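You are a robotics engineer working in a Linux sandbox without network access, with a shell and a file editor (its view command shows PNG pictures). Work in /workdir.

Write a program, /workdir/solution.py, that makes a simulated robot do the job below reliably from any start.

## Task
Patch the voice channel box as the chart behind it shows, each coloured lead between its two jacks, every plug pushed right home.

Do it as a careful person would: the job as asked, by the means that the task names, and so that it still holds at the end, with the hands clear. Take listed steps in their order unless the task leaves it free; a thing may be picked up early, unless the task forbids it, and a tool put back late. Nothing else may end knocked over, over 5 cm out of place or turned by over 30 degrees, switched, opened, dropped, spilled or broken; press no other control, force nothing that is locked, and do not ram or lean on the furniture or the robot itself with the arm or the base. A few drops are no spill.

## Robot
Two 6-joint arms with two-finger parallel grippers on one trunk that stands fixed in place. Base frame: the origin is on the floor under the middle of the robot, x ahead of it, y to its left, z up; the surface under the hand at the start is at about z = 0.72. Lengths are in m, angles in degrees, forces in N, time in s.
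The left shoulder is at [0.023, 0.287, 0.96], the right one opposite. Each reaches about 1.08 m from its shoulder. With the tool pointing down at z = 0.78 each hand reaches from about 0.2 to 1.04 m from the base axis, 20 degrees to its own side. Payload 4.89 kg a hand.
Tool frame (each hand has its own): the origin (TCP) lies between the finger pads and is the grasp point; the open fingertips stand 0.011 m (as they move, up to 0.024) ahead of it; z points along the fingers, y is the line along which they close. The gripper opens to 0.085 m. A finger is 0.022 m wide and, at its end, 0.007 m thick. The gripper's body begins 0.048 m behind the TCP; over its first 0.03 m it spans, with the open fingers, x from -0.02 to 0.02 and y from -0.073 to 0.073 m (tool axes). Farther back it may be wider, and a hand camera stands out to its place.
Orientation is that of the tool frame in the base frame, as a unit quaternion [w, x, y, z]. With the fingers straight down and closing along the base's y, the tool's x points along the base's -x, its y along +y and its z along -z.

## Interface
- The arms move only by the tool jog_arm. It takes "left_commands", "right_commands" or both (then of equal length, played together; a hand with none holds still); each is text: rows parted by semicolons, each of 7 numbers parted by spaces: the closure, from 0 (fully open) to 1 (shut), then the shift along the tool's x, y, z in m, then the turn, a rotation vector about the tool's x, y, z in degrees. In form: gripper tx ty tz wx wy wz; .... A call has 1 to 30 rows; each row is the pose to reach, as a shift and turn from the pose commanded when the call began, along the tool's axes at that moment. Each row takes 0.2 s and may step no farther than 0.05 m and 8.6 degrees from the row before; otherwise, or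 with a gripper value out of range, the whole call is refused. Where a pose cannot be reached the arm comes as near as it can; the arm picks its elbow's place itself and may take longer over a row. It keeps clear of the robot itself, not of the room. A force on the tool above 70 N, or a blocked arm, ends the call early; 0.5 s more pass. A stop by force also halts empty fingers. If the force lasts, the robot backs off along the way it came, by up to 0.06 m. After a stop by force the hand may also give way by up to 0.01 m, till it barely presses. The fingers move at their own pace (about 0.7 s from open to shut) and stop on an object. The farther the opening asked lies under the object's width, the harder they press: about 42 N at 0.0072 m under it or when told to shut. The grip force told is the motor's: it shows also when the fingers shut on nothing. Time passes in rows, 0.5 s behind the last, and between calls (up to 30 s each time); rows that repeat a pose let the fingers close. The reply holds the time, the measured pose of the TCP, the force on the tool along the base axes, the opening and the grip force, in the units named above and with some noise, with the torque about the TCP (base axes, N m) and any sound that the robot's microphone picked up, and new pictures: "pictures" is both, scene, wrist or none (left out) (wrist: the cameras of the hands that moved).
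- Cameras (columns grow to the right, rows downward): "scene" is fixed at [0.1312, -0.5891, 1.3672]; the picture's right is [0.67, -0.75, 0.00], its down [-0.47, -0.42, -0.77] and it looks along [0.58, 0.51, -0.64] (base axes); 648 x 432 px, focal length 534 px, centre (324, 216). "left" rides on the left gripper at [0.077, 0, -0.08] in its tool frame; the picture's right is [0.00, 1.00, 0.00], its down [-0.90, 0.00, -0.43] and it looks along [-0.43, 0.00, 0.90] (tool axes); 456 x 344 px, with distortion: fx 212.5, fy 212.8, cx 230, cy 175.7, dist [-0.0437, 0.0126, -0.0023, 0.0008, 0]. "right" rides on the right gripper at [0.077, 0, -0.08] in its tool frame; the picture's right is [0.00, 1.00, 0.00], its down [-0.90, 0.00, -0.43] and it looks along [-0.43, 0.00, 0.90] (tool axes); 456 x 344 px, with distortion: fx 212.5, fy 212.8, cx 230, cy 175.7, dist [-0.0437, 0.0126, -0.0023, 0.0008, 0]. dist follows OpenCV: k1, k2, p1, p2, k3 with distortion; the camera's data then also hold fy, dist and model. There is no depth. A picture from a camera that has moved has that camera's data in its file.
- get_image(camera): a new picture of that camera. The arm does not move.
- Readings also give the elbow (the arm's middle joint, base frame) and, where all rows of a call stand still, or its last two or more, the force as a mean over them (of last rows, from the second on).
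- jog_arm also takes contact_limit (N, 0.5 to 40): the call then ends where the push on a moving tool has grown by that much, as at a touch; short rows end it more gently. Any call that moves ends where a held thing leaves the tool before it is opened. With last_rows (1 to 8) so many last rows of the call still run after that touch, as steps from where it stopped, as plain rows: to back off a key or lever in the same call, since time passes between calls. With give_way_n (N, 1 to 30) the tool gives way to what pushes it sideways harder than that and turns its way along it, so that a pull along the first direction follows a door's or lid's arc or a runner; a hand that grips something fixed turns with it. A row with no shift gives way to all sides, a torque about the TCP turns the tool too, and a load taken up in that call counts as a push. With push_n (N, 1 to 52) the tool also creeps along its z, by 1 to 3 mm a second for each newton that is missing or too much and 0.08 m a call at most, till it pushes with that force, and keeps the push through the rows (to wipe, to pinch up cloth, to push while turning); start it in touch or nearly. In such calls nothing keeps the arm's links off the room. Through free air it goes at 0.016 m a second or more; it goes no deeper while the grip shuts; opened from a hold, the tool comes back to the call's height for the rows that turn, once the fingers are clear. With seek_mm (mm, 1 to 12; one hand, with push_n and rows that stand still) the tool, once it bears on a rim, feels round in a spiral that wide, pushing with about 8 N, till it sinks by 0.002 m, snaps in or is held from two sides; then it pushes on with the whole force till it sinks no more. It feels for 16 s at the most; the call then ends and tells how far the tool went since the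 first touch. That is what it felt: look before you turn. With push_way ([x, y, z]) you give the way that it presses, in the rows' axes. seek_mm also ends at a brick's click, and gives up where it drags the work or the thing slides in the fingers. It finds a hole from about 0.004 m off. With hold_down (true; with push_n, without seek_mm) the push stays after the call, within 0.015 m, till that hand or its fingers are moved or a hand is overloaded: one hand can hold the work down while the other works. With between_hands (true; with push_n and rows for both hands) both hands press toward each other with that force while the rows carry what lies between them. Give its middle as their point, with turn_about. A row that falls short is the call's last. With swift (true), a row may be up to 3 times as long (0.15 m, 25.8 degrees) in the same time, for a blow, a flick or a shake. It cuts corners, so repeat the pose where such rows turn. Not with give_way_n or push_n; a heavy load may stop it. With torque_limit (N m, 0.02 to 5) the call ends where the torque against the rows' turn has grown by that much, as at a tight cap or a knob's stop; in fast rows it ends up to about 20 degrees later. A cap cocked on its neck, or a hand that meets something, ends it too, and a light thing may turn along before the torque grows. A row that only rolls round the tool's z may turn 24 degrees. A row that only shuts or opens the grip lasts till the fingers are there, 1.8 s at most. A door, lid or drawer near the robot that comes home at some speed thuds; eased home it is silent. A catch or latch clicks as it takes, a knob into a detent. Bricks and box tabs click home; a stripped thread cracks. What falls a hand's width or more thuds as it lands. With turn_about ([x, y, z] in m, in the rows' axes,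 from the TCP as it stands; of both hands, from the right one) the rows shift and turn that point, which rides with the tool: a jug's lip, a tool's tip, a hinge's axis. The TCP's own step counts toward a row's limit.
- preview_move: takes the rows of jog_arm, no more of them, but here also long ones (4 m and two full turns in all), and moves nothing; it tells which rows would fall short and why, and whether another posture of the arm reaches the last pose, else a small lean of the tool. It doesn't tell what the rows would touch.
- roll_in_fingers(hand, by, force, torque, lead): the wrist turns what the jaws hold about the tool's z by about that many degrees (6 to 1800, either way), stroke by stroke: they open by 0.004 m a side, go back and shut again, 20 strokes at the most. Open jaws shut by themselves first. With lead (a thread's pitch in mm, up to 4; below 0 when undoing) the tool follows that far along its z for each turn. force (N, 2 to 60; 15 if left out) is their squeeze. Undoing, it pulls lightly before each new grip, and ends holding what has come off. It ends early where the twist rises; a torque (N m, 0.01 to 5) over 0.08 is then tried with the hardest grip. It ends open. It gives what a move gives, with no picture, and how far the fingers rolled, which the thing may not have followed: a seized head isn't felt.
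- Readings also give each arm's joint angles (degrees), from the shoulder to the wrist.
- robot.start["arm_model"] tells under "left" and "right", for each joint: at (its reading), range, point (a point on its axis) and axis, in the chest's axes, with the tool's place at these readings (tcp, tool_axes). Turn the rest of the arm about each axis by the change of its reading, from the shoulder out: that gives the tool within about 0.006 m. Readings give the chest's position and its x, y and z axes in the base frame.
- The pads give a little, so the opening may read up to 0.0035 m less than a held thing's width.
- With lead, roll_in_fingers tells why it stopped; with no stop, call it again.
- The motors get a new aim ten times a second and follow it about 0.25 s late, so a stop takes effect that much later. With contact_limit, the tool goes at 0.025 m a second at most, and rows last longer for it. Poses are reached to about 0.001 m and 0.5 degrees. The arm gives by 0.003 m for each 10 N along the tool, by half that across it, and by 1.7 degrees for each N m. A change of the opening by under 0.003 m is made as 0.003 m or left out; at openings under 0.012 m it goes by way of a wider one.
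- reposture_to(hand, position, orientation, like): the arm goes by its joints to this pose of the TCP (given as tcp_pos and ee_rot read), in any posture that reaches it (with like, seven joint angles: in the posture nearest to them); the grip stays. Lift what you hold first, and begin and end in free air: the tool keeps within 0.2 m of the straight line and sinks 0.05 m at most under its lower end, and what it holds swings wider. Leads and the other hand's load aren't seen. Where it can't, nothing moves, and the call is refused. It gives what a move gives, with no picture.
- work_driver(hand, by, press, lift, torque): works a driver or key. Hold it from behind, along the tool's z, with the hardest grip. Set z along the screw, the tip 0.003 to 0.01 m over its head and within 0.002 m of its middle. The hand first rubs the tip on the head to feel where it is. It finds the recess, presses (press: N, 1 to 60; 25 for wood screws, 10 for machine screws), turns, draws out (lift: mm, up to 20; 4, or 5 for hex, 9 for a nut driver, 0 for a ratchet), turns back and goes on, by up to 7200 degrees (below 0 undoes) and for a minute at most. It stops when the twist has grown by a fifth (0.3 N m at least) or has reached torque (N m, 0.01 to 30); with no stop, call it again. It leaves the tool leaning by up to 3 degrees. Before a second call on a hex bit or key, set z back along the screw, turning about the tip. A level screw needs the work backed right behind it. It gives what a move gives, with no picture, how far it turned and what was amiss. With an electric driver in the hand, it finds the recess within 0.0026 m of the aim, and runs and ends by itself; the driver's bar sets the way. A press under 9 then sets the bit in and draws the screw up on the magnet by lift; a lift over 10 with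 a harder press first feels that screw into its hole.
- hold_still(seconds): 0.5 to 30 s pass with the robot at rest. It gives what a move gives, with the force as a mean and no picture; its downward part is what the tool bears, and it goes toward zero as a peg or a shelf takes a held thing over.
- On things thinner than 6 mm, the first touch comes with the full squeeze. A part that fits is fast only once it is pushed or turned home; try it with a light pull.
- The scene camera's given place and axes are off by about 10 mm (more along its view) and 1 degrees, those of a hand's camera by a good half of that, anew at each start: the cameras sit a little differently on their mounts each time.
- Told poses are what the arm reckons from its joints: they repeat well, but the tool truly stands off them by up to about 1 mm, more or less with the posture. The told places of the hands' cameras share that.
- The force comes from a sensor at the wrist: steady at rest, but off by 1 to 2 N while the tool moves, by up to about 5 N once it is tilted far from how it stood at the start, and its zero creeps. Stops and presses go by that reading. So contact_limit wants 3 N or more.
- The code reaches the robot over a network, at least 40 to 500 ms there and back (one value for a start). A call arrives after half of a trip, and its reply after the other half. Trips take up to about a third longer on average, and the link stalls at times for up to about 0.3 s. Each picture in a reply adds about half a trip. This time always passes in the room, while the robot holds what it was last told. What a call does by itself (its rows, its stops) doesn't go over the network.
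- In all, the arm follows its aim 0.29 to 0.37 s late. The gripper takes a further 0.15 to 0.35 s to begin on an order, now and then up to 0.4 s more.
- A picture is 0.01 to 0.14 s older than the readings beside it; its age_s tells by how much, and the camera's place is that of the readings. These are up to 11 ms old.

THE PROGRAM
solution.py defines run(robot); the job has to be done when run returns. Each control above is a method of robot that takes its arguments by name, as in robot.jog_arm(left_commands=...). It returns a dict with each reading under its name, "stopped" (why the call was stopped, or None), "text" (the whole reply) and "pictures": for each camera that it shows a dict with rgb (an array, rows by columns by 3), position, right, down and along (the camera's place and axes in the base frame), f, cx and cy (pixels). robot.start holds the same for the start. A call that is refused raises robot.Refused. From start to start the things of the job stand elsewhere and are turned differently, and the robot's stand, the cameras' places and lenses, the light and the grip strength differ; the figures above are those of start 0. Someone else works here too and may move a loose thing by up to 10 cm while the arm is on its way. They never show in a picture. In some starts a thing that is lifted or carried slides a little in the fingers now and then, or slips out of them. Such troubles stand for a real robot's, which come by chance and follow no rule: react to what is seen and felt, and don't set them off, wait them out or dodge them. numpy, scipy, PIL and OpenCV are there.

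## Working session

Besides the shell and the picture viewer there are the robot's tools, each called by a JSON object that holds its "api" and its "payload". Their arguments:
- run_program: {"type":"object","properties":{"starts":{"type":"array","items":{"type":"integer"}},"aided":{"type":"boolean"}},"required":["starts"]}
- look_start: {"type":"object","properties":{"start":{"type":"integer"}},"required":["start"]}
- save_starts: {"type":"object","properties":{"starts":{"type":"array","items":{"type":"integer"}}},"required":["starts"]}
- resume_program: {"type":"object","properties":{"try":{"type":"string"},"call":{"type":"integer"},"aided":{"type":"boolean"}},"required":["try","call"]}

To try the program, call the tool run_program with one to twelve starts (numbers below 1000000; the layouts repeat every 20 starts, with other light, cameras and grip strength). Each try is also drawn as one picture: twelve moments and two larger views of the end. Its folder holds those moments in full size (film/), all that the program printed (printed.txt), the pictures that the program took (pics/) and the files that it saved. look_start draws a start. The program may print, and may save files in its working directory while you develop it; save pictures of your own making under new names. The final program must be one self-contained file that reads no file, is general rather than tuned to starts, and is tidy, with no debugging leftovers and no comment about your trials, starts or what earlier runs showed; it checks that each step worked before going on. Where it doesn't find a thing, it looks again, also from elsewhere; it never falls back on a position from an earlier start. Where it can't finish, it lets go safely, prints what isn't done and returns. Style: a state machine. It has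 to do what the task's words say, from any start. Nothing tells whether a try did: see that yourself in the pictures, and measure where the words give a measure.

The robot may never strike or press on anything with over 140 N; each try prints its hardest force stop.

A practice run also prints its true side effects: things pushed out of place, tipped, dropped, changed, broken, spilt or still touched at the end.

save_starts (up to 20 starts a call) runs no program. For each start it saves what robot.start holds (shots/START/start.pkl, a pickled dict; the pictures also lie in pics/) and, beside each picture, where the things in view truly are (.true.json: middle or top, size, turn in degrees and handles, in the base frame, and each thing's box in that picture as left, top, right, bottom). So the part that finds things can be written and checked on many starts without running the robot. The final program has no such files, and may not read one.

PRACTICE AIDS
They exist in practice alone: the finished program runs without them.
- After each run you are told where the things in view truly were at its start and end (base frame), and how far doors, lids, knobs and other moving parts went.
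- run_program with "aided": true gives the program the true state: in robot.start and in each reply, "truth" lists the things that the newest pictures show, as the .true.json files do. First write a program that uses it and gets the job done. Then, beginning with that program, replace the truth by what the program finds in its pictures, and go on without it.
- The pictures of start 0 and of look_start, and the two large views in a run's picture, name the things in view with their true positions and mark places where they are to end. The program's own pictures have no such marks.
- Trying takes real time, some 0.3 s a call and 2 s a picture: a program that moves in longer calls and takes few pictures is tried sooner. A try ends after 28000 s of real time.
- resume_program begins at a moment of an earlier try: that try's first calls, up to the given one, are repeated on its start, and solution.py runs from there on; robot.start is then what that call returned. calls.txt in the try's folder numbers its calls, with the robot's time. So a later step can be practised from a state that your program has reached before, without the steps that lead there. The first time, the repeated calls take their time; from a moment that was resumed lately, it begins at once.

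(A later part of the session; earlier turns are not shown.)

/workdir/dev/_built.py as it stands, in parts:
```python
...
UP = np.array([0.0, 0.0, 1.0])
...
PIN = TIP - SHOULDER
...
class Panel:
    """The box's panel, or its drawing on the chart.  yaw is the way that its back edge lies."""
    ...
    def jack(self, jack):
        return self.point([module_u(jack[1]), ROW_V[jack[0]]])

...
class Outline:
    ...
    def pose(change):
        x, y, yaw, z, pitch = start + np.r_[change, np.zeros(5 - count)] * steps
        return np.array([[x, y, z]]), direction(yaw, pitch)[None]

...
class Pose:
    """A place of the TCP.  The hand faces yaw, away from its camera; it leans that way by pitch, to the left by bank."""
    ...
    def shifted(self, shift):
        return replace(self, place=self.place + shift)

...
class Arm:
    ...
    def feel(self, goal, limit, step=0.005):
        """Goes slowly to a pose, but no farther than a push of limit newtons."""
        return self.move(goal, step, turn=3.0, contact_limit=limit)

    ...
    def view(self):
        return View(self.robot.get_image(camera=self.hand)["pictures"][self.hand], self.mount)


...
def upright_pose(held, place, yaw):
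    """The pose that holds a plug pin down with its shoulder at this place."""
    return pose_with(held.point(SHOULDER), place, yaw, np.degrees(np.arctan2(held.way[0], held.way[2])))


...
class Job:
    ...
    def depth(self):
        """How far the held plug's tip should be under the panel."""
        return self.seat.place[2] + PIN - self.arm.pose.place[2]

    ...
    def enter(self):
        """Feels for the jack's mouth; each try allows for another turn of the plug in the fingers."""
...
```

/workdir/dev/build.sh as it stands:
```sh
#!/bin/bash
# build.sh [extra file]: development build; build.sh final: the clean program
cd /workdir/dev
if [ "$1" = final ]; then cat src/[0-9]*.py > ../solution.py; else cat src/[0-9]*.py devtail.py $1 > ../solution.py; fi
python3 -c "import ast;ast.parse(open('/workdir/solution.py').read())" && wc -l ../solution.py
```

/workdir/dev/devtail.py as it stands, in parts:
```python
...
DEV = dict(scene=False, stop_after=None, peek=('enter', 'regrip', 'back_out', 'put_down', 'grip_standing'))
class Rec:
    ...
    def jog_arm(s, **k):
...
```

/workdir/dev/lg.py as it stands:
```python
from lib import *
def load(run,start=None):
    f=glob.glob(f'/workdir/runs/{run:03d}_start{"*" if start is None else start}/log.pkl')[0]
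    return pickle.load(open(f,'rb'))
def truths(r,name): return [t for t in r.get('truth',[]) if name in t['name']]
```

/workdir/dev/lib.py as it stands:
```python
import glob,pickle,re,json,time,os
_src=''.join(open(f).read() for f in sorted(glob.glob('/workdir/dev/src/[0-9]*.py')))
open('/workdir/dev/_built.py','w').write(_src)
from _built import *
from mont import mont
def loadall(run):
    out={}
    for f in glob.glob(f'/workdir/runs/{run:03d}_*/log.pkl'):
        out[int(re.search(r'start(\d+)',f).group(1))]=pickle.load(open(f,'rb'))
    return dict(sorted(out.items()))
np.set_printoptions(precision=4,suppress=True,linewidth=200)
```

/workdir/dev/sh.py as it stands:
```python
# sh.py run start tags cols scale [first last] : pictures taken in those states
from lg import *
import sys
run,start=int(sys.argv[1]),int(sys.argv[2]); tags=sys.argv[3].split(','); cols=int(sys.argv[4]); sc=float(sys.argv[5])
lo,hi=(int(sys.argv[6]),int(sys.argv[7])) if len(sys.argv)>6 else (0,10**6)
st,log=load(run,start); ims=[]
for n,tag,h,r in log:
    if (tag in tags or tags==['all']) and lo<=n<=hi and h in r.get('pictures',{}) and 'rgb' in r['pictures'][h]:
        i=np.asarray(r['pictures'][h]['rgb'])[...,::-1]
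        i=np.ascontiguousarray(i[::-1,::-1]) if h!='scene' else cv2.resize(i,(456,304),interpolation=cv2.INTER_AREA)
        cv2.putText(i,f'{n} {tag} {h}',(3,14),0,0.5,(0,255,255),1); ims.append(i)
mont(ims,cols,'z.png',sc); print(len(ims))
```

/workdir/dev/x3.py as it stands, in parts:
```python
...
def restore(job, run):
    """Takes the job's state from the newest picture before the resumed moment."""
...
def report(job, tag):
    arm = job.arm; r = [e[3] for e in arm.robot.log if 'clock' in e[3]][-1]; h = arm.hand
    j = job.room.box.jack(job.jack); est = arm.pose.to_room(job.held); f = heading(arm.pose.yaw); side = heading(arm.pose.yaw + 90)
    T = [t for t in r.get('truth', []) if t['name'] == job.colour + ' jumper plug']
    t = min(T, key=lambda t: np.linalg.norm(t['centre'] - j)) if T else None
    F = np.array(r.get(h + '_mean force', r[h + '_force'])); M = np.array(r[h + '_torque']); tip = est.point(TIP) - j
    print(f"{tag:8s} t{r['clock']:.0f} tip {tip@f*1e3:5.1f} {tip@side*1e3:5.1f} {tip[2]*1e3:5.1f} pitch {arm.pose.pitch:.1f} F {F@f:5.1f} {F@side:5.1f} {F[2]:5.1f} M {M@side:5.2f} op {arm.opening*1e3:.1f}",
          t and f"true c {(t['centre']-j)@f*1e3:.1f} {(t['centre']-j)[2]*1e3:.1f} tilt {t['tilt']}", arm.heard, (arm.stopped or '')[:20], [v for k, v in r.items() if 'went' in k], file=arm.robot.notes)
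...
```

View /workdir/dev/z.png

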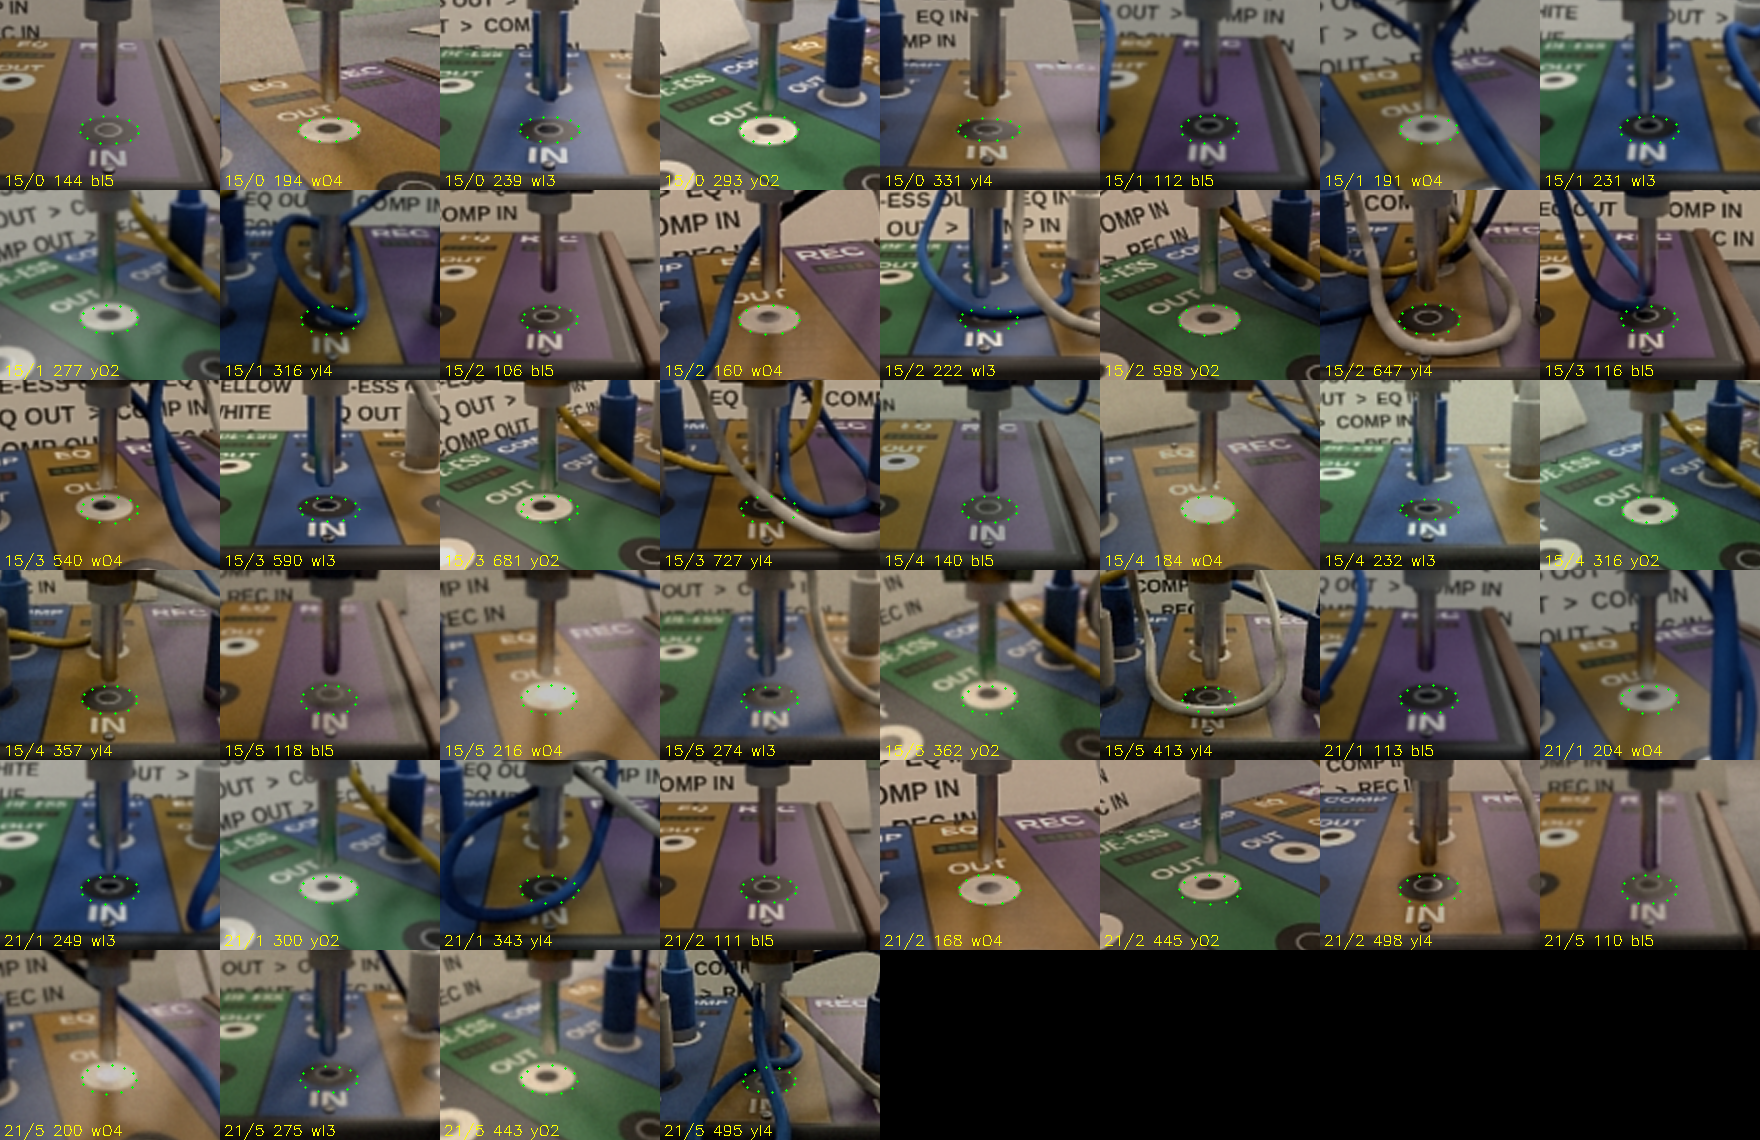

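```bash
cd /workdir/dev && cp -r src src_v3_tandem && cat resume.py - > x3.py <<'E'
def dev_first(job):
    for run in (15, 21):
        try: restore(job, run); break
        except RuntimeError: pass
    arm = job.arm; rec = arm.robot
    job.seat = upright_pose(job.held, job.room.box.jack(job.jack), arm.pose.yaw)
    def pic(tag):
        rec.tag = tag; arm.view(); rec.tag = ''
    def press():
        arm.heard = ''
        arm.feel(Pose(arm.told_place - UP * (PIN + 0.014 - job.depth()), job.seat.yaw, job.seat.pitch), 27, 0.002)
        report(job, 'push'); pic('x')
        return 'snap' in arm.heard
    def pull():
        arm.heard = ''
        z = job.seat.place[2]
        for h in (0.002, 0.005, 0.008, 0.012, 0.016, 0.022, 0.038):
            arm.feel(job.seat.shifted(UP * h), 35, 0.002); report(job, 'pull')
    pic('x')
    if job.enter() == job.push and not press():
        pull(); pic('x')
        arm.feel(job.seat.shifted(UP * 0.11), 8); pic('x')
        arm.feel(job.seat.shifted(UP * 0.038), 8); pic('x')
        if job.enter() == job.push: press()
    return None
DEV['peek'] = ()
E
./build.sh x3.py; grep -n -E "^ *(15[89]|16[01]) " ../runs/015_start2/calls.txt | cut -c1-100
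```

```text
1627 ../solution.py
158:158 437.9 s jog_arm
159:159 441.6 s jog_arm
160:160 441.8 s get_image
161:161 443.3 s jog_arm
```

{"api": "resume_program", "payload": {"try": "015_start2", "call": 159, "aided": true}}

```text
start 2: the program ran to its end; ended at 506 s after 30 calls; force stops 0; side effects: jumper white a is still touched; jumper blue lead is still touched; picture: runs/027_start2/film.png
truly, at the start (base frame, m): red jumper lead middle [0.769, 0.211, 0.723]; red jumper plug middle [0.661, 0.216, 0.727], turned -124.0 degrees; red jumper plug middle [0.681, 0.245, 0.727], turned -124.0 degrees; yellow jumper lead middle [0.806, -0.269, 0.723]; yellow jumper plug middle [0.693, -0.294, 0.727], turned -68.0 degrees; yellow jumper plug middle [0.706, -0.328, 0.727], turned -68.0 degrees; white jumper lead middle [0.721, 0.297, 0.723]; white jumper plug middle [0.604, 0.304, 0.727], turned -102.0 degrees; white jumper plug middle [0.612, 0.339, 0.727], turned -102.0 degrees; blue jumper lead middle [0.564, -0.143, 0.723]; blue jumper plug middle [0.486, -0.056, 0.727], turned -129.0 degrees; blue jumper plug middle [0.464, -0.084, 0.727], turned -129.0 degrees; tall diffuser block middle [0.735, 0.425, 0.772], turned -94.0 degrees; low diffuser block middle [0.66, 0.425, 0.747], turned -88.0 degrees; low diffuser block middle [0.585, 0.425, 0.747], turned -87.0 degrees; medium diffuser block middle [0.66, 0.5, 0.76], turned -87.0 degrees
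truly, at the end (base frame, m): red jumper lead middle [0.769, 0.211, 0.723]; red jumper plug middle [0.661, 0.216, 0.727], turned -124.0 degrees; red jumper plug middle [0.681, 0.245, 0.727], turned -124.0 degrees; yellow jumper lead middle [0.806, -0.269, 0.723]; yellow jumper plug middle [0.693, -0.294, 0.727], turned -68.0 degrees; yellow jumper plug middle [0.706, -0.328, 0.727], turned -68.0 degrees; white jumper lead middle [0.724, -0.104, 0.768]; white jumper plug middle [0.691, -0.037, 0.772], turned -114.0 degrees; white jumper plug middle [0.607, -0.17, 0.727], turned 121.0 degrees; blue jumper lead middle [0.668, -0.009, 0.793]; blue jumper plug middle [0.698, 0.004, 0.772], turned -59.0 degrees; blue jumper plug middle [0.643, -0.071, 0.772], turned 125.0 degrees; voice channel box middle [0.699, 0.024, 0.743], turned -99.0 degrees; voice chain chart middle [0.915, 0.025, 0.853], turned -93.0 degrees; hinge post middle [0.451, -0.477, 0.741], turned -90.0 degrees; china door knob middle [0.37, -0.55, 0.733], turned -90.0 degrees
proud r[-45, -45] y[-45, -45] w[0, -45] home 2 t 505
```

```bash
cd /workdir/dev && cut -c1-200 ../runs/027_start2/notes.txt; python3 sh.py 27 2 x 5 0.8
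```

```text
[3 447s]   !  left [0.6719, -0.0294, 0.8238] F [0.2, -0.7, 0.8] open 0.0132 lim 9  stopped in row 13 (left hand): contact
[3 447s]     missed [0.5 0.  1.8] true 1.5 -0.3 34.2 tilt 1 pitch 45
[6 453s]   !  left [0.6708, -0.0288, 0.8229] F [0.3, -0.3, 0.9] open 0.0132 lim 9  stopped in row 13 (left hand): contact
[6 453s]     missed [2.5 0.  1.8] true 1.5 -0.3 34.2 tilt 1 pitch 48
[9 460s]   !  left [0.6705, -0.0284, 0.8223] F [1.2, -0.1, 1.5] open 0.0132 lim 9  stopped in row 13 (left hand): contact
[9 460s]     missed [6.  0.  0.9] true 1.5 -0.3 35.2 tilt 5 pitch 52
[13 472s]   !  left [0.6715, -0.0283, 0.7984] F [1.1, -1.0, 1.8] open 0.0132 lim 27  stopped in row 19 (left hand): contact
push     t472 tip   0.1   0.4 -27.6 pitch 44.0 F   1.4  -0.5   1.8 M  0.17 op 13.2 true c 0.2 9.2 tilt 1  stopped in row 19 (l []
pull     t474 tip   0.1   0.4 -27.3 pitch 44.1 F   0.9  -0.9   1.8 M  0.17 op 13.2 true c 0.2 9.2 tilt 1   []
pull     t475 tip   0.2   0.1 -26.9 pitch 43.7 F   1.0  -0.2  -5.3 M  0.30 op 13.2 true c 0.2 10.2 tilt 1   []
pull     t477 tip  -0.2   0.4 -25.0 pitch 43.1 F  -0.8   1.0 -10.8 M  0.34 op 13.2 true c 0.2 12.2 tilt 1   []
pull     t479 tip   0.8   0.3 -16.4 pitch 43.4 F   0.2   1.1  -2.2 M  0.07 op 13.2 true c 1.1 20.2 tilt 2   []
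pull     t480 tip   0.6   0.3 -14.5 pitch 43.2 F  -0.1   0.6  -4.5 M  0.09 op 13.2 true c 1.1 22.2 tilt 2   []
pull     t482 tip   0.8   0.3  -7.0 pitch 43.4 F   2.8   0.7  -0.2 M  0.10 op 13.2 true c 1.1 30.2 tilt 2   []
pull     t485 tip  -0.1   0.6   8.8 pitch 43.0 F   1.1   0.7  -0.1 M  0.10 op 13.2 true c 0.2 45.2 tilt 2   []
[29 505s]   !  left [0.6722, -0.0284, 0.7943] F [-3.2, 5.1, 22.8] open 0.0132 lim 27 snap 
push     t505 tip   0.9   0.6 -31.5 pitch 44.6 F  -4.9   3.4  23.1 M -0.25 op 13.2 true c 0.2 6.2 tilt 1 snap  []
6
```

View /workdir/dev/z.png

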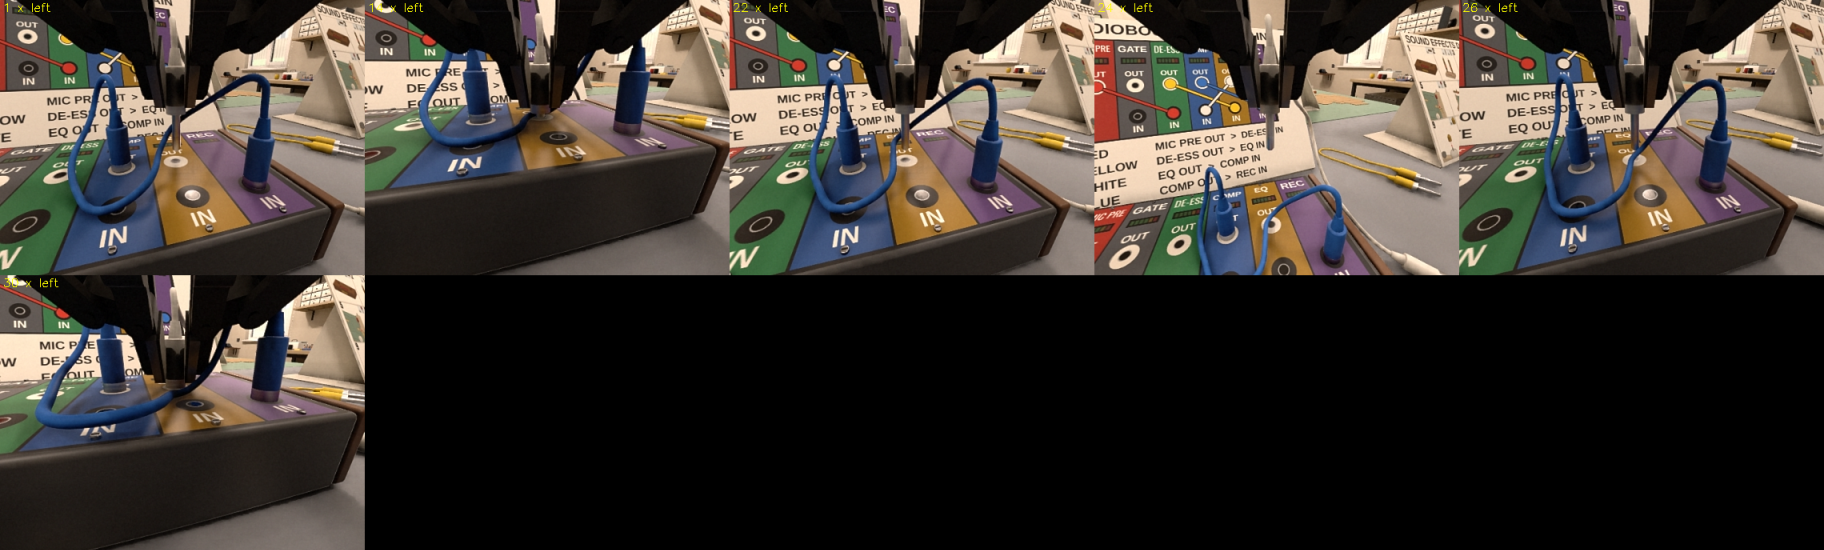

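```bash
cd /workdir/dev && cat > dp.py <<'E'
# dp.py runs: depth at the end of each push against the truth seen next
from lg import *
import sys
for run in sys.argv[1].split(','):
  for s,(st,log) in loadall(int(run)).items():
    out=[]; c=None
    for k,(n,t,h,r) in enumerate(log):
        if 'ctx' in r: c=r['ctx']
        if t=='push' and 'ctx' not in r and (k+1==len(log) or log[k+1][1]!='push'):
            nxt=next((e[3] for e in log[k+1:] if 'ctx' in e[3]),None)
            if nxt is None or not nxt['ctx'].get('seat'): continue
            cc=nxt['ctx']; j=Panel(*cc['box']).jack(c['jack'])
            T=truths(nxt,c['colour']+' jumper plug'); z=min(T,key=lambda t:np.linalg.norm(t['centre']-j))['centre'][2] if T else np.nan
            d=cc['seat'][0][2]+PIN-r[h+'_tcp_pos'][2]
            heard=''.join(str(e[3].get('heard','')) for e in log[k-1:k+1])
            out.append(f"{c['colour'][0]}{c['jack'][0][0]}{c['jack'][1]} d{d*1e3:.1f} F{r[h+'_force'][2]:.0f} {'S' if 'snap' in heard else '-'} p{(z-0.772)*1e3:.0f}")
    print(run,s,'; '.join(out))
E
python3 dp.py 21,26
```

```text
21 1 bO3 d31.9 F24 S p-1; bI5 d35.3 F15 S p-1; wO4 d34.9 F17 S p0; wI3 d33.9 F18 S p0; yO2 d31.6 F22 S p0; yI4 d32.0 F25 S p-1; rO0 d34.0 F24 S p-1; rI2 d33.2 F23 S p-1
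21 2 bO3 d30.0 F31 S p-1; bI5 d30.6 F3 S p0; wO4 d27.3 F-5 - p3; wO4 d24.5 F0 S p0; yO2 d30.9 F-0 S p1; yI4 d29.4 F4 S p2
21 3 bO3 d29.2 F-0 S p0
21 5 bO3 d28.9 F4 S p0; bI5 d29.5 F4 S p0; wO4 d25.5 F3 - p3; wO4 d23.9 F4 - p3; wO4 d24.6 F2 - p2; wI3 d30.0 F2 S p0; yO2 d29.7 F6 S p-1; yI4 d27.2 F-2 - p4; yI4 d24.8 F-3 - p4; yI4 d23.6 F-2 - p3; yI4 d24.9 F-2 - p3; yI4 d24.1 F-4 - p3; yI4 d24.3 F-2 - p4; yI4 d25.0 F-3 - p3; yI4 d24.6 F-2 - p3; yI4 d24.5 F-4 - p3; rO0 d30.7 F23 S p0; rI2 d31.4 F21 S p0
26 1 bO3 d31.9 F25 S p-1; bI5 d34.5 F17 - p10; bI5 d34.5 F14 - p10; bI5 d33.3 F17 - p10; bI5 d34.6 F16 - p2; bI5 d34.5 F16 S p0; wO4 d32.7 F19 S p0; yO2 d30.4 F26 S p-1; rO0 d34.9 F26 S p-1; rI2 d35.6 F22 S p0
26 2 bO3 d29.3 F3 S p-1; bI5 d30.9 F27 S p0; wO4 d31.1 F26 S p0; wI3 d35.2 F26 - p6; wI3 d35.5 F22 - p6; wI3 d34.2 F22 - p5; rO0 d29.9 F27 S p0; rI2 d31.0 F26 S p0
26 3 bO3 d25.3 F7 - p3; bO3 d26.8 F3 - p2; bO3 d23.8 F6 - p3; bI5 d31.1 F2 S p-1; bO3 d28.7 F4 S p0; wO4 d29.7 F3 S p0; wI3 d26.3 F-2 - p3; wI3 d26.5 F2 S p0; yO2 d28.8 F4 S p-1; yI4 d29.5 F1 S p0; rO0 d29.1 F5 S p-1
26 5 bO3 d29.5 F2 S p0; bI5 d30.1 F3 S p0; wO4 d28.2 F2 S p0; wI3 d24.4 F-10 - p6; wI3 d20.5 F3 - p4; wI3 d26.2 F2 S p0; yO2 d29.5 F6 S p0; yI4 d30.0 F2 S p0
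```

```bash
cd /workdir/dev && diff src_v2/50_room.py src/50_room.py | head -120; cat src_v2/60_arm.py; grep -E "release|measure_box" ../runs/015_start1/notes.txt | cut -c1-170 | tail -12
```

```text
3,6c3,7
< def tool_axes(yaw, pitch):
<     ahead, lean = heading(yaw), np.radians(pitch)
<     return np.stack([-ahead * np.cos(lean) - UP * np.sin(lean), heading(yaw + 90),
<                      ahead * np.sin(lean) - UP * np.cos(lean)], 1)
---
> def tool_axes(yaw, pitch, bank=0.0):
>     ahead, lean, side = heading(yaw), np.radians(pitch), np.radians(bank)
>     left = heading(yaw + 90) * np.cos(side) + UP * np.sin(side)
>     up = np.cross(ahead, left)
>     return np.stack([-ahead * np.cos(lean) - up * np.sin(lean), left, ahead * np.sin(lean) - up * np.cos(lean)], 1)
11c12
<     """A place of the TCP.  The hand faces yaw, away from its camera, and leans that way by pitch."""
---
>     """A place of the TCP.  The hand faces yaw, away from its camera; it leans that way by pitch, to the left by bank."""
14a16
>     bank: float = 0.0
17c19,22
<         return tool_axes(self.yaw, self.pitch)
---
>         return tool_axes(self.yaw, self.pitch, self.bank)
> 
>     def angles(self):
>         return np.array([self.yaw, self.pitch, self.bank])
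20c25
<         return Pose(self.place + shift, self.yaw, self.pitch)
---
>         return replace(self, place=self.place + shift)
29,30c34,35
<         return Pose(self.place + share * (other.place - self.place), self.yaw + share * (other.yaw - self.yaw),
<                     self.pitch + share * (other.pitch - self.pitch))
---
>         return Pose(self.place + share * (other.place - self.place),
>                     *(self.angles() + share * (other.angles() - self.angles())))
33,34c38
<         return max(np.linalg.norm(other.place - self.place) / step,
<                    np.hypot(other.yaw - self.yaw, other.pitch - self.pitch) / turn)
---
>         return max(np.linalg.norm(other.place - self.place) / step, np.linalg.norm(other.angles() - self.angles()) / turn)
43c47
< def pose_with(local, place, yaw, pitch):
---
> def pose_with(local, place, *angles):
45c49
<     return Pose(place - tool_axes(yaw, pitch) @ local, yaw, pitch)
---
>     return Pose(place - tool_axes(*angles) @ local, *angles)
70c74,76
<     spare = min(np.degrees(bend) - 20, 160 - np.degrees(bend), 170 - abs(roll), 90 - abs(np.degrees(lift)))
---
>     fold = np.degrees(np.arcsin(side * tool @ across))
>     spare = min(np.degrees(bend) - 20, 160 - np.degrees(bend), 170 - abs(roll), 90 - abs(np.degrees(lift)),
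>                 MOST_WRIST_FOLD - fold, fold + 65)
83c89
<     return np.array(balls + [(0.077, 0.0, -0.09, 0.03), (0.05, 0.0, -0.115, 0.025)])
---
>     return np.array(balls + [(0.08, 0.0, -0.095, 0.028), (0.05, 0.0, -0.115, 0.025), (-0.036, 0.0, -0.10, 0.026)])
94a101,108
> @dataclass
> class Posture:
>     """An arm as a plan has it."""
>     hand: str
>     pose: Pose
>     opening: float
> 
> 
165c179
<         """How far an arm at this pose stays off the room and the other arm; -1 if it cannot get there."""
---
>         """How far an arm at this pose stays off the room and the other arm; negative if it cannot get there."""
167,168d180
<         if spare < 0:
<             return -1.0
174c186
<         return float(gaps.min())
---
>         return float(gaps.min() if spare >= 0 else min(gaps.min(), 0.002 * spare - 0.005))
# ---------------------------------------------------------------- moving an arm

class Arm:
    """One arm with its latest readings, its camera's mount and the pose that it was last told."""

    def __init__(self, robot, hand):
        self.robot = robot
        self.hand = hand
        self.mount = np.zeros(6)
        self.closure = 0.0
        self.heard = ""
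        self.pose = Pose(np.zeros(3), 0.0, 0.0)
        self.take(robot.start)
        self.told_place, self.told_turn = self.pose.place, self.turn

    def take(self, reply):
        w, x, y, z = reply[f"{self.hand}_ee_rot"]
        self.turn = Rotation.from_quat([x, y, z, w])
        axes = self.turn.as_matrix()
        yaw = self.pose.yaw + wrapped(bearing(axes[:, 1]) - 90 - self.pose.yaw)
        pitch = np.degrees(np.arctan2(-axes[2, 0], -axes[2, 2]))
        self.pose = Pose(np.array(reply[f"{self.hand}_tcp_pos"], float), yaw, pitch)
        self.opening = reply[f"{self.hand}_opening"]
        self.stopped = reply["stopped"]
        self.heard += str(reply.get("heard", ""))

    def jog(self, places, turns, **options):
        """Sends poses as rows, which count from the told pose; tells whether the last one was reached."""
        back = self.told_turn.inv()
        rows = np.c_[np.full(len(places), self.closure), back.apply(places - self.told_place),
                     (back * turns).as_rotvec(degrees=True)]
        text = ";".join(" ".join(f"{value:.5f}" for value in row) for row in rows)
        self.take(self.robot.jog_arm(**{f"{self.hand}_commands": text}, **options))
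        run, miss = places[-1] - self.told_place, self.pose.place - places[-1]
        turn_miss = (turns[-1].inv() * self.turn).as_rotvec()
        arrived = not self.stopped and np.linalg.norm(miss) < 0.006 and np.linalg.norm(turn_miss) < 0.05
        if arrived:
            trust = np.interp(np.linalg.norm(run), [0.0, 0.2], [0.15, 0.6])
            self.told_place = places[-1] + trust * miss
            self.told_turn = turns[-1] * Rotation.from_rotvec(trust * turn_miss)
        elif "row's line" in (self.stopped or "") and np.linalg.norm(rows[-1, 4:]) < 1:
            self.told_place, self.told_turn = places[-1] + run * (miss @ run) / max(run @ run, 1e-12), turns[-1]
        else:
            self.told_place, self.told_turn = self.pose.place, self.turn
        return arrived

    def stand(self, count):
        self.jog(np.tile(self.told_place, (count, 1)), Rotation.concatenate([self.told_turn] * count))

    def move(self, goal, step=0.03, turn=5.0, **options):
        """Goes straight to a pose, gently at both ends; tells whether it got there."""
        start = Pose(self.told_place, self.pose.yaw, self.pose.pitch)
        count = int(start.steps_to(goal, step, turn)) + 1
        shares = np.arange(1, count + 1) / count
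        if "contact_limit" not in options and count <= 28:
            shares = shares ** 2 * (3 - 2 * shares)
        for part in np.array_split(shares, (count + 27) // 28):
            poses = [start.towards(goal, share) for share in np.r_[part, part[-1], part[-1]]]
            if not self.jog(np.array([pose.place for pose in poses]),
                            Rotation.from_matrix([pose.axes() for pose in poses]), **options):
                return False
        return True

    def feel(self, goal, limit, step=0.005):
        """Goes slowly to a pose, but no farther than a push of limit newtons."""
        return self.move(goal, step=step, turn=3.0, contact_limit=limit)

    def feel_along(self, poses, limit):
        return all(self.feel(pose, limit) for pose in poses)

    def grip(self, opening):
        self.closure = float(np.clip(1 - opening / FULL_OPENING, 0.0, 1.0))
        self.stand(3)

    def holds_plug(self):
        return self.closure == 1.0 and abs(self.opening - 2 * PLUG_RADIUS) < 0.0018

    def holds_something(self):
        return self.closure == 1.0 and self.opening > 0.0015

    def view(self):
        return View(self.robot.get_image(camera=self.hand)["pictures"][self.hand], self.mount)


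[69 172s] release blue ('OUT', 3) true -0.2 -0.3 5.4 tilt 0 pitch 47
[115 291s] release blue ('IN', 5) true 0.2 -0.4 5.4 tilt 0 pitch 46
[194 506s] release white ('OUT', 4) true 0.6 -0.6 7.4 tilt 1 pitch 47
[196 510s]   ! release right [0.7143, -0.0429, 0.7945] F [-3.9, 1.9, -3.1] open 0.0211 lim 8  stopped in row 3 (right hand): contact
[234 601s] release white ('IN', 3) true 0.6 -0.6 5.4 tilt 0 pitch 47
[280 720s] release yellow ('OUT', 2) true -0.1 -0.1 6.4 tilt 1 pitch 46
[328 839s] release yellow ('IN', 4) true 0.0 0.1 6.4 tilt 0 pitch 41
[331 848s]   ! release left [0.6114, -0.0672, 0.8396] F [1.9, 1.6, 1.1] open 0.0211 lim 8  stopped in row 12 (left hand): contact
[332 850s]   ! release left [0.608, -0.0676, 0.859] F [1.7, 1.8, -0.2] open 0.0211 lim 8  stopped in row 7 (left hand): contact
[334 853s] measure_box red ('OUT', 0) 
[374 954s] release red ('OUT', 0) true -0.3 0.2 6.6 tilt 1 pitch 56
[416 1061s] release red ('IN', 2) true 0.5 0.2 6.6 tilt 0 pitch 46
```

```bash
cd /workdir/dev && python3 - <<'E'
from lg import *
st,log=load(26,1)
for n,t,h,r in log:
    if n in (68,69,71,72,73,201,202,203,204): print(n,t,{k.replace('right_',''):v for k,v in r.items() if k not in('pictures','truth','ctx') and not k.startswith(('left','chest')) and 'joint' not in k and 'elbow' not in k and 'ee_rot' not in k})
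E
sed -n '68,72p' ../runs/026_start1/calls.txt | cut -c1-300
```

```text
68 enter {'stopped': None, 'clock': 163.7, 'tcp_pos': [0.7155, -0.0238, 0.8143], 'force': [-0.5, -1.5, 0.5], 'mean force': [-0.72, -1.46, 0.21], 'torque': [0.13, -0.49, -0.17], 'opening': 0.0133, 'gripper_force': 32.2}
69 push {'stopped': None, 'clock': 168.4, 'tcp_pos': [0.7155, -0.0242, 0.7917], 'force': [-2.7, -0.3, 24.6], 'mean force': [-2.92, -0.07, 24.56], 'torque': [0.64, -0.62, -0.04], 'opening': 0.0133, 'gripper_force': 32.6, 'heard': 'snap'}
71 release {'stopped': None, 'clock': 170.8, 'tcp_pos': [0.7156, -0.0243, 0.7909], 'force': [-1.3, 0.7, -2.5], 'mean force': [-1.28, 0.34, -1.79], 'torque': [0.17, -0.35, -0.11], 'opening': 0.0211, 'gripper_force': 0.1}
72 release {'stopped': "stopped in row 3 (right hand): the force on the tool changed by as much as was asked; the commanded pose now lies on the row's line, as far along as the tool got", 'clock': 171.8, 'tcp_pos': [0.7145, -0.025, 0.7886], 'force': [-2.5, -0.5, -2.0], 'torque': [0.26, -0.39, -0.12], 'opening': 0.0211, 'gripper_force': 0.0, 'stopped in row 3 (right hand)': "the force on the tool changed by as much as was asked; the commanded pose now lies on the row's line, as far along as the tool got"}
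73 release {'stopped': None, 'clock': 177.8, 'tcp_pos': [0.6427, -0.1055, 0.8352], 'force': [-1.5, -0.1, -2.9], 'mean force': [-1.51, -0.06, -2.73], 'torque': [0.28, -0.38, -0.08], 'opening': 0.0211, 'gripper_force': 0.0}
201 push {'stopped': None, 'clock': 508.2, 'tcp_pos': [0.6792, -0.0983, 0.7912], 'force': [-2.6, -2.2, 16.8], 'mean force': [-2.49, -2.01, 16.81], 'torque': [-0.08, -1.05, -0.27], 'opening': 0.0133, 'gripper_force': 32.7}
202 regrip {'stopped': None, 'taken': ''}
203 regrip {'stopped': None, 'clock': 510.8, 'tcp_pos': [0.6791, -0.0983, 0.7912], 'force': [-2.6, 1.7, -3.3], 'mean force': [-2.5, 1.52, -3.25], 'torque': [-0.14, -0.61, -0.18], 'opening': 0.0211, 'gripper_force': 0.1}
204 regrip {'stopped': None, 'clock': 512.5, 'tcp_pos': [0.6795, -0.0977, 0.7928], 'force': [-2.5, 1.1, -4.0], 'mean force': [-2.42, 1.15, -4.16], 'torque': [-0.09, -0.67, -0.12], 'opening': 0.0211, 'gripper_force': 0.0}
68 163.7 s jog_arm
69 168.4 s jog_arm
70 168.4 s get_image
71 170.8 s jog_arm
72 171.8 s jog_arm
```

```bash
cd /workdir/dev && python3 - <<'E'
from lg import *
from collections import Counter
C=Counter()
for run in (15,21,26):
  for s,(st,log) in loadall(run).items():
    for n,t,h,r in log:
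        for k,v in r.items():
            if isinstance(v,str) and k!='stopped': C[re.sub(r'[-\d.]+','#',k+': '+v)[:230]]+=1
for k,v in C.most_common(): print(v,k)
E
grep -h "!! " ../runs/026_start*/notes.txt | cut -c1-200 | head
```

```text
2195 taken: 
185 stopped in row # (left hand): the force on the tool changed by as much as was asked; the commanded pose now lies on the row's line, as far along as the tool got
179 stopped in row # (right hand): the force on the tool changed by as much as was asked; the commanded pose now lies on the row's line, as far along as the tool got
89 heard: snap
50 left hand out of reach, approached as far as the arm can: row # (row #: the arm would meet the other arm; short by # m and # degrees)
31 right hand out of reach, approached as far as the arm can: row # (row #: the arm would meet the other arm; short by # m and # degrees)
7 right hand out of reach, approached as far as the arm can: row # (row #: joint # at its end (# is at the shoulder); short by # m and # degrees)
5 stopped in row # (left hand): the held thing left the tool; the commanded pose is now the measured one
5 heard: thud
3 right hand out of reach, approached as far as the arm can: row # (row #: the arm would meet the robot's body; short by # m and # degrees)
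3 right hand out of reach, approached as far as the arm can: row # (row #: the arm can't take that pose from this posture; short by # m and # degrees)
2 heard: pop, pop
2 heard: pop
1 stopped in row # (right hand): the held thing left the tool; the commanded pose is now the measured one
1 stops so far: #, the hardest at # N
1 stopped in row # (right hand): the force on the tool passed its limit at # N (the readings are from after the stop); the commanded pose is now the measured one
1 heard: pop, pop, thud
1 stopped in row # (left hand): the arm was blocked (arm near the other arm); the commanded pose is now the measured one
[666 1624s]   !! reach lead_in left h row 16 (row 16: the arm would meet the other arm; short by 0.003 m and 1.0 degrees)
[669 1627s]   !! reach back_out right  row 4 (row 4: joint 3 at its end (1 is at the shoulder); short by 0.006 m and 0.0 degrees)
[670 1629s]   !! reach back_out right  row 4 (row 4: joint 3 at its end (1 is at the shoulder); short by 0.006 m and 0.0 degrees)
[672 1631s]   !! reach back_out left h row 2 (row 2: the arm would meet the other arm; short by 0.007 m and 1.0 degrees)
[673 1633s]   !! reach stage left h row 2 (row 2: the arm would meet the other arm; short by 0.006 m and 0.0 degrees)
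[677 1641s]   !! reach withdraw left h row 12 (row 12: the arm would meet the other arm; short by 0.007 m and 0.0 degrees)
[678 1643s]   !! reach check_box right  row 4 (row 4: joint 3 at its end (1 is at the shoulder); short by 0.006 m and 0.0 degrees)
[679 1645s]   !! reach check_box left h row 2 (row 2: the arm would meet the other arm; short by 0.008 m and 3.0 degrees)
[681 1647s]   !! reach locate right  row 4 (row 4: joint 3 at its end (1 is at the shoulder); short by 0.006 m and 0.0 degrees)
[682 1649s]   !! reach locate left h row 6 (row 6: the arm would meet the other arm; short by 0.0 m and 3.0 degrees)
```

```bash
cd /workdir && cat > solution.py <<'E'
def run(robot):
    def rows(d,n,k=1): return ";".join(f"0 {d[0]*(i+1)/n} {d[1]*(i+1)/n} {d[2]*(i+1)/n} 0 0 0" for i in range(n))
    def show(r): print(r['left_tcp_pos'], r['stopped'], [v for k,v in r.items() if 'reach' in k])
    show(robot.jog_arm(left_commands=rows((0,0,-0.6),20)))
    show(robot.jog_arm(left_commands="0 0 0 0 0 0 0"))
    show(robot.jog_arm(left_commands=rows((0,0,0.1),6)))
    show(robot.jog_arm(left_commands=rows((0,0,0.1),6)))
E
```

```text
(no output)
```

{"api": "run_program", "payload": {"starts": [0], "aided": true}}

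```text
start 0: the program ran to its end; ended at 8 s after 4 calls; force stops 0; side effects: none; picture: runs/028_start0/film.png
truly, at the start (base frame, m): red jumper lead middle [0.598, 0.035, 0.723]; red jumper plug middle [0.481, 0.042, 0.727], turned -120.0 degrees; red jumper plug middle [0.498, 0.073, 0.727], turned -120.0 degrees; yellow jumper lead middle [0.602, -0.305, 0.723]; yellow jumper plug middle [0.491, -0.329, 0.727], turned -62.0 degrees; yellow jumper plug middle [0.508, -0.36, 0.727], turned -62.0 degrees; white jumper lead middle [0.772, 0.152, 0.723]; white jumper plug middle [0.657, 0.134, 0.727], turned -90.0 degrees; white jumper plug middle [0.657, 0.17, 0.727], turned -90.0 degrees; blue jumper lead middle [0.717, -0.383, 0.723]; blue jumper plug middle [0.605, -0.35, 0.727], turned -98.0 degrees; blue jumper plug middle [0.6, -0.386, 0.727], turned -98.0 degrees; low diffuser block middle [0.585, 0.275, 0.747], turned -87.0 degrees; low diffuser block middle [0.66, 0.275, 0.747], turned -88.0 degrees; tall diffuser block middle [0.735, 0.275, 0.772], turned -94.0 degrees; medium diffuser block middle [0.66, 0.35, 0.76], turned -87.0 degrees
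truly, at the end (base frame, m): red jumper lead middle [0.598, 0.035, 0.723]; red jumper plug middle [0.481, 0.042, 0.727], turned -120.0 degrees; red jumper plug middle [0.498, 0.073, 0.727], turned -120.0 degrees; yellow jumper lead middle [0.602, -0.305, 0.723]; yellow jumper plug middle [0.491, -0.329, 0.727], turned -62.0 degrees; yellow jumper plug middle [0.508, -0.36, 0.727], turned -62.0 degrees; white jumper lead middle [0.772, 0.152, 0.723]; white jumper plug middle [0.657, 0.134, 0.727], turned -90.0 degrees; white jumper plug middle [0.657, 0.17, 0.727], turned -90.0 degrees; blue jumper lead middle [0.717, -0.383, 0.723]; blue jumper plug middle [0.605, -0.35, 0.727], turned -98.0 degrees; blue jumper plug middle [0.6, -0.386, 0.727], turned -98.0 degrees; voice channel box middle [0.65, -0.133, 0.743], turned -103.0 degrees; hinge post middle [0.451, -0.627, 0.741], turned -90.0 degrees; tall diffuser block middle [0.735, 0.275, 0.772], turned -94.0 degrees; low diffuser block middle [0.585, 0.275, 0.747], turned -87.0 degrees
[0.6074, 0.1296, 1.3611] None ['row 13 (row 13: joint 3 at its end (1 is at the shoulder); short by 0.031 m and 0.0 degrees)']
[0.6076, 0.1297, 1.3609] None []
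[0.6076, 0.1301, 1.2614] None []
[0.6082, 0.13, 1.1614] None []
```

```bash
cd /workdir/dev && sed -n '/def carry/,/def back_out/p' src_v2/80_job.py; sed -n '/def carry/,/def back_out/p' src_v1/80_job.py; python3 - <<'E'
from lg import *
from collections import Counter
C=Counter()
for run in (15,21):
  for s,(st,log) in loadall(run).items():
    for n,t,h,r in log:
        for k,v in r.items():
            if 'out of reach' in k: print(run,s,n,t,k[:5],v[:90],r[k.split()[0]+'_tcp_pos'])
E
```

```text
    def carry(self):
        """Brings a lead's first plug over its jack, and leaves the other one on the table in front."""
        arm = self.arm
        if self.anchor() is not None:
            return self.raise_arch
        self.seat, rest = seat_and_rest(self.room, arm.hand, self.held, self.jack)
        self.last_seen[self.colour] = rest.middle
        if not self.lay_other_end(self.seat, rest.point(0.02)):
            return self.put_down
        above = self.seat.shifted(UP * LIFT_OVER_JACK)
        way = [self.before_box(), above.shifted(-heading(above.yaw) * 0.06), above]
        return self.enter if arm.feel_along(way, 12) and arm.holds_plug() else self.back_out

    def raise_arch(self):
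        """Brings a lead's second plug over its jack.  The cord is drawn straight first, so that it rises in an arch."""
        arm, held, box = self.arm, self.held, self.room.box
        self.seat = best_of(seats(self.room, arm.hand, held, self.jack))
        root = box.jack(self.anchor()) + UP * (SHOULDER - TAIL)
        yaw = box.yaw + PULL_SHARE * wrapped(bearing(root - box.jack(self.jack)) - box.yaw)

        def along_cord(distance, slope, droop):
            tail = root + distance * direction(np.radians(yaw + 180), np.radians(slope))
            return pose_with(held.point(TAIL), tail, yaw, self.seat.pitch - 90 + droop)

        if not arm.feel_along([arm.pose.raised_to(0.86), along_cord(0.24, 20, 0)], 6):
            return self.back_out
        arm.feel(along_cord(CORD_LENGTH + 0.015, 20, 0), 3, 0.002)
        way = [along_cord(0.24, 22, 5), along_cord(0.17, 35, 45), self.seat.shifted(UP * 0.07 - heading(yaw) * 0.02),
               self.seat.shifted(UP * LIFT_OVER_JACK)]
        return self.enter if arm.feel_along(way, 12) and arm.holds_plug() else self.back_out

    def back_out(self):
    def carry(self):
        arm, box = self.arm, self.room.box
        seat = seated_pose(self.room, arm.hand, self.held, self.jack)
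        show = seat.shifted(UP * 0.05 - heading(seat.yaw) * (0.13 - ROW_V[self.jack[0]]))
        if not self.tethered():
            rest = resting_place(self.room, self.colour, self.wiring[self.colour][0], seat.yaw)
            self.last_seen[self.colour] = rest.middle
            if not self.lay_other_end(seat, rest.point(0.02)):
                return self.let_go
        over = seat.shifted(UP * LIFT_OVER_JACK)
        if not (arm.move(show, 0.015) and arm.holds_plug()):
            return self.let_go
        arm.view()
        if not (arm.feel(over.shifted(-heading(seat.yaw) * 0.08), 10) and arm.feel(over, 10) and arm.holds_plug()):
            return self.let_go
        self.seat = seat
        arm.view()
        return self.enter

    def enter(self):
        arm, seat = self.arm, self.seat
        search = MouthSearch()
        for _ in range(14):
            ahead, aside = search.best()
            above = seat.shifted(UP * (PIN + 0.004) + heading(seat.yaw) * ahead + heading(seat.yaw + 90) * aside)
            arm.move(above)
            arm.feel(above.shifted(-UP * 0.013), 9, 0.001)
            if not arm.holds_plug():
                return self.let_go
            sunk = seat.place[2] + PIN - arm.pose.place[2]
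            if sunk > 0.0065:
                break
            search.missed(ahead, aside, sunk)
            arm.move(above)
        else:
            arm.view()
            return self.finish
        lean = np.degrees((arm.pose.place - seat.place) @ heading(seat.yaw) / TIP)
        self.held.way = tool_axes(0.0, seat.pitch + lean).T @ -UP
        tip = arm.pose.to_room(self.held).point(TIP)
        arm.move(pose_with(self.held.point(TIP), tip, seat.yaw, seat.pitch + lean), turn=2.0)
        return self.push

    def push(self):
        arm = self.arm
        arm.feel(Pose(arm.told_place - UP * 0.04, self.seat.yaw, arm.pose.pitch), 27, 0.002)
        if "snap" not in arm.heard:
            arm.view()
            return self.finish
        self.room.seated[self.jack] = self.colour
        return self.release

    def release(self):
        arm = self.arm
        arm.grip(RELEASE_OPENING)
        arm.feel(arm.pose.backed(0.04), 8)
        arm.feel(arm.pose.shifted(UP * 0.03 - heading(arm.pose.yaw) * 0.06), 8)
        arm.view()
        arm.feel(arm.pose.shifted(UP * 0.06 - heading(arm.pose.yaw) * 0.02), 8)
        return self.choose

    def finish(self):
        for arm in self.arms.values():
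            self.park(arm)
        return None

    def run(self):
        state = self.find_box
        while state is not None:
            state = state()


def run(robot):
    Job(robot).run()
21 5 303 release left  row 14 (row 14: the arm would meet the other arm; short by 0.006 m and 0.0 degrees) [0.5844, -0.1997, 0.9126]
21 5 304 side left  row 1 (row 1: the arm would meet the other arm; short by 0.024 m and 0.0 degrees) [0.5844, -0.1997, 0.9125]
21 5 306 check_box left  row 1 (row 1: the arm would meet the other arm; short by 0.024 m and 0.0 degrees) [0.5844, -0.1997, 0.9125]
21 5 308 check_box right row 1 (row 1: the arm would meet the other arm; short by 0.003 m and 0.0 degrees) [0.3987, -0.4188, 1.0796]
21 5 310 measure_box left  row 1 (row 1: the arm would meet the other arm; short by 0.024 m and 0.0 degrees) [0.5844, -0.1997, 0.9125]
21 5 312 measure_box left  row 1 (row 1: the arm would meet the other arm; short by 0.024 m and 0.0 degrees) [0.5844, -0.1997, 0.9125]
21 5 323 release left  row 15 (row 15: the arm would meet the other arm; short by 0.005 m and 0.0 degrees) [0.5801, -0.1977, 0.9117]
21 5 324 side left  row 1 (row 1: the arm would meet the other arm; short by 0.024 m and 0.0 degrees) [0.5801, -0.1978, 0.9114]
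21 5 326 check_box left  row 1 (row 1: the arm would meet the other arm; short by 0.024 m and 0.0 degrees) [0.5801, -0.1978, 0.9114]
21 5 327 check_box right row 1 (row 1: the arm would meet the other arm; short by 0.006 m and 0.0 degrees) [0.3987, -0.4188, 1.0796]
21 5 329 measure_box left  row 1 (row 1: the arm would meet the other arm; short by 0.024 m and 0.0 degrees) [0.5801, -0.1978, 0.9114]
21 5 331 measure_box left  row 1 (row 1: the arm would meet the other arm; short by 0.024 m and 0.0 degrees) [0.5801, -0.1978, 0.9114]
21 5 342 release left  row 14 (row 14: the arm would meet the other arm; short by 0.006 m and 0.0 degrees) [0.5814, -0.1993, 0.9106]
21 5 343 side left  row 1 (row 1: the arm would meet the other arm; short by 0.025 m and 0.0 degrees) [0.5814, -0.1992, 0.9106]
21 5 345 check_box left  row 1 (row 1: the arm would meet the other arm; short by 0.025 m and 0.0 degrees) [0.5815, -0.1992, 0.9106]
21 5 346 check_box right row 1 (row 1: the arm would meet the other arm; short by 0.006 m and 0.0 degrees) [0.3987, -0.4188, 1.0796]
21 5 348 measure_box left  row 1 (row 1: the arm would meet the other arm; short by 0.025 m and 0.0 degrees) [0.5814, -0.1992, 0.9106]
21 5 350 measure_box left  row 1 (row 1: the arm would meet the other arm; short by 0.025 m and 0.0 degrees) [0.5814, -0.1992, 0.9106]
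21 5 352 locate left  row 1 (row 1: the arm would meet the other arm; short by 0.025 m and 0.0 degrees) [0.5814, -0.1992, 0.9106]
21 5 353 locate right row 1 (row 1: the arm would meet the other arm; short by 0.006 m and 0.0 degrees) [0.3987, -0.4188, 1.0796]
21 5 355 locate left  row 1 (row 1: the arm would meet the other arm; short by 0.025 m and 0.0 degrees) [0.5814, -0.1992, 0.9105]
21 5 356 locate right row 1 (row 1: the arm would meet the other arm; short by 0.01 m and 1.0 degrees) [0.3987, -0.4188, 1.0796]
21 5 358 locate left  row 1 (row 1: the arm would meet the other arm; short by 0.025 m and 0.0 degrees) [0.5814, -0.1992, 0.9106]
21 5 359 locate right row 1 (row 1: the arm would meet the other arm; short by 0.009 m and 1.0 degrees) [0.3987, -0.4188, 1.0796]
21 5 361 locate left  row 1 (row 1: the arm would meet the other arm; short by 0.025 m and 0.0 degrees) [0.5814, -0.1992, 0.9106]
21 5 362 locate right row 1 (row 1: the arm would meet the other arm; short by 0.011 m and 1.0 degrees) [0.3987, -0.4188, 1.0796]
21 5 364 aim left  row 1 (row 1: the arm would meet the other arm; short by 0.025 m and 0.0 degrees) [0.5814, -0.1992, 0.9106]
21 5 365 aim right row 1 (row 1: the arm would meet the other arm; short by 0.009 m and 0.0 degrees) [0.3987, -0.4188, 1.0796]
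21 5 366 aim right row 1 (row 1: the arm would meet the other arm; short by 0.008 m and 0.0 degrees) [0.3987, -0.4188, 1.0796]
21 5 367 aim right row 1 (row 1: the arm would meet the other arm; short by 0.009 m and 0.0 degrees) [0.3987, -0.4188, 1.0796]
```

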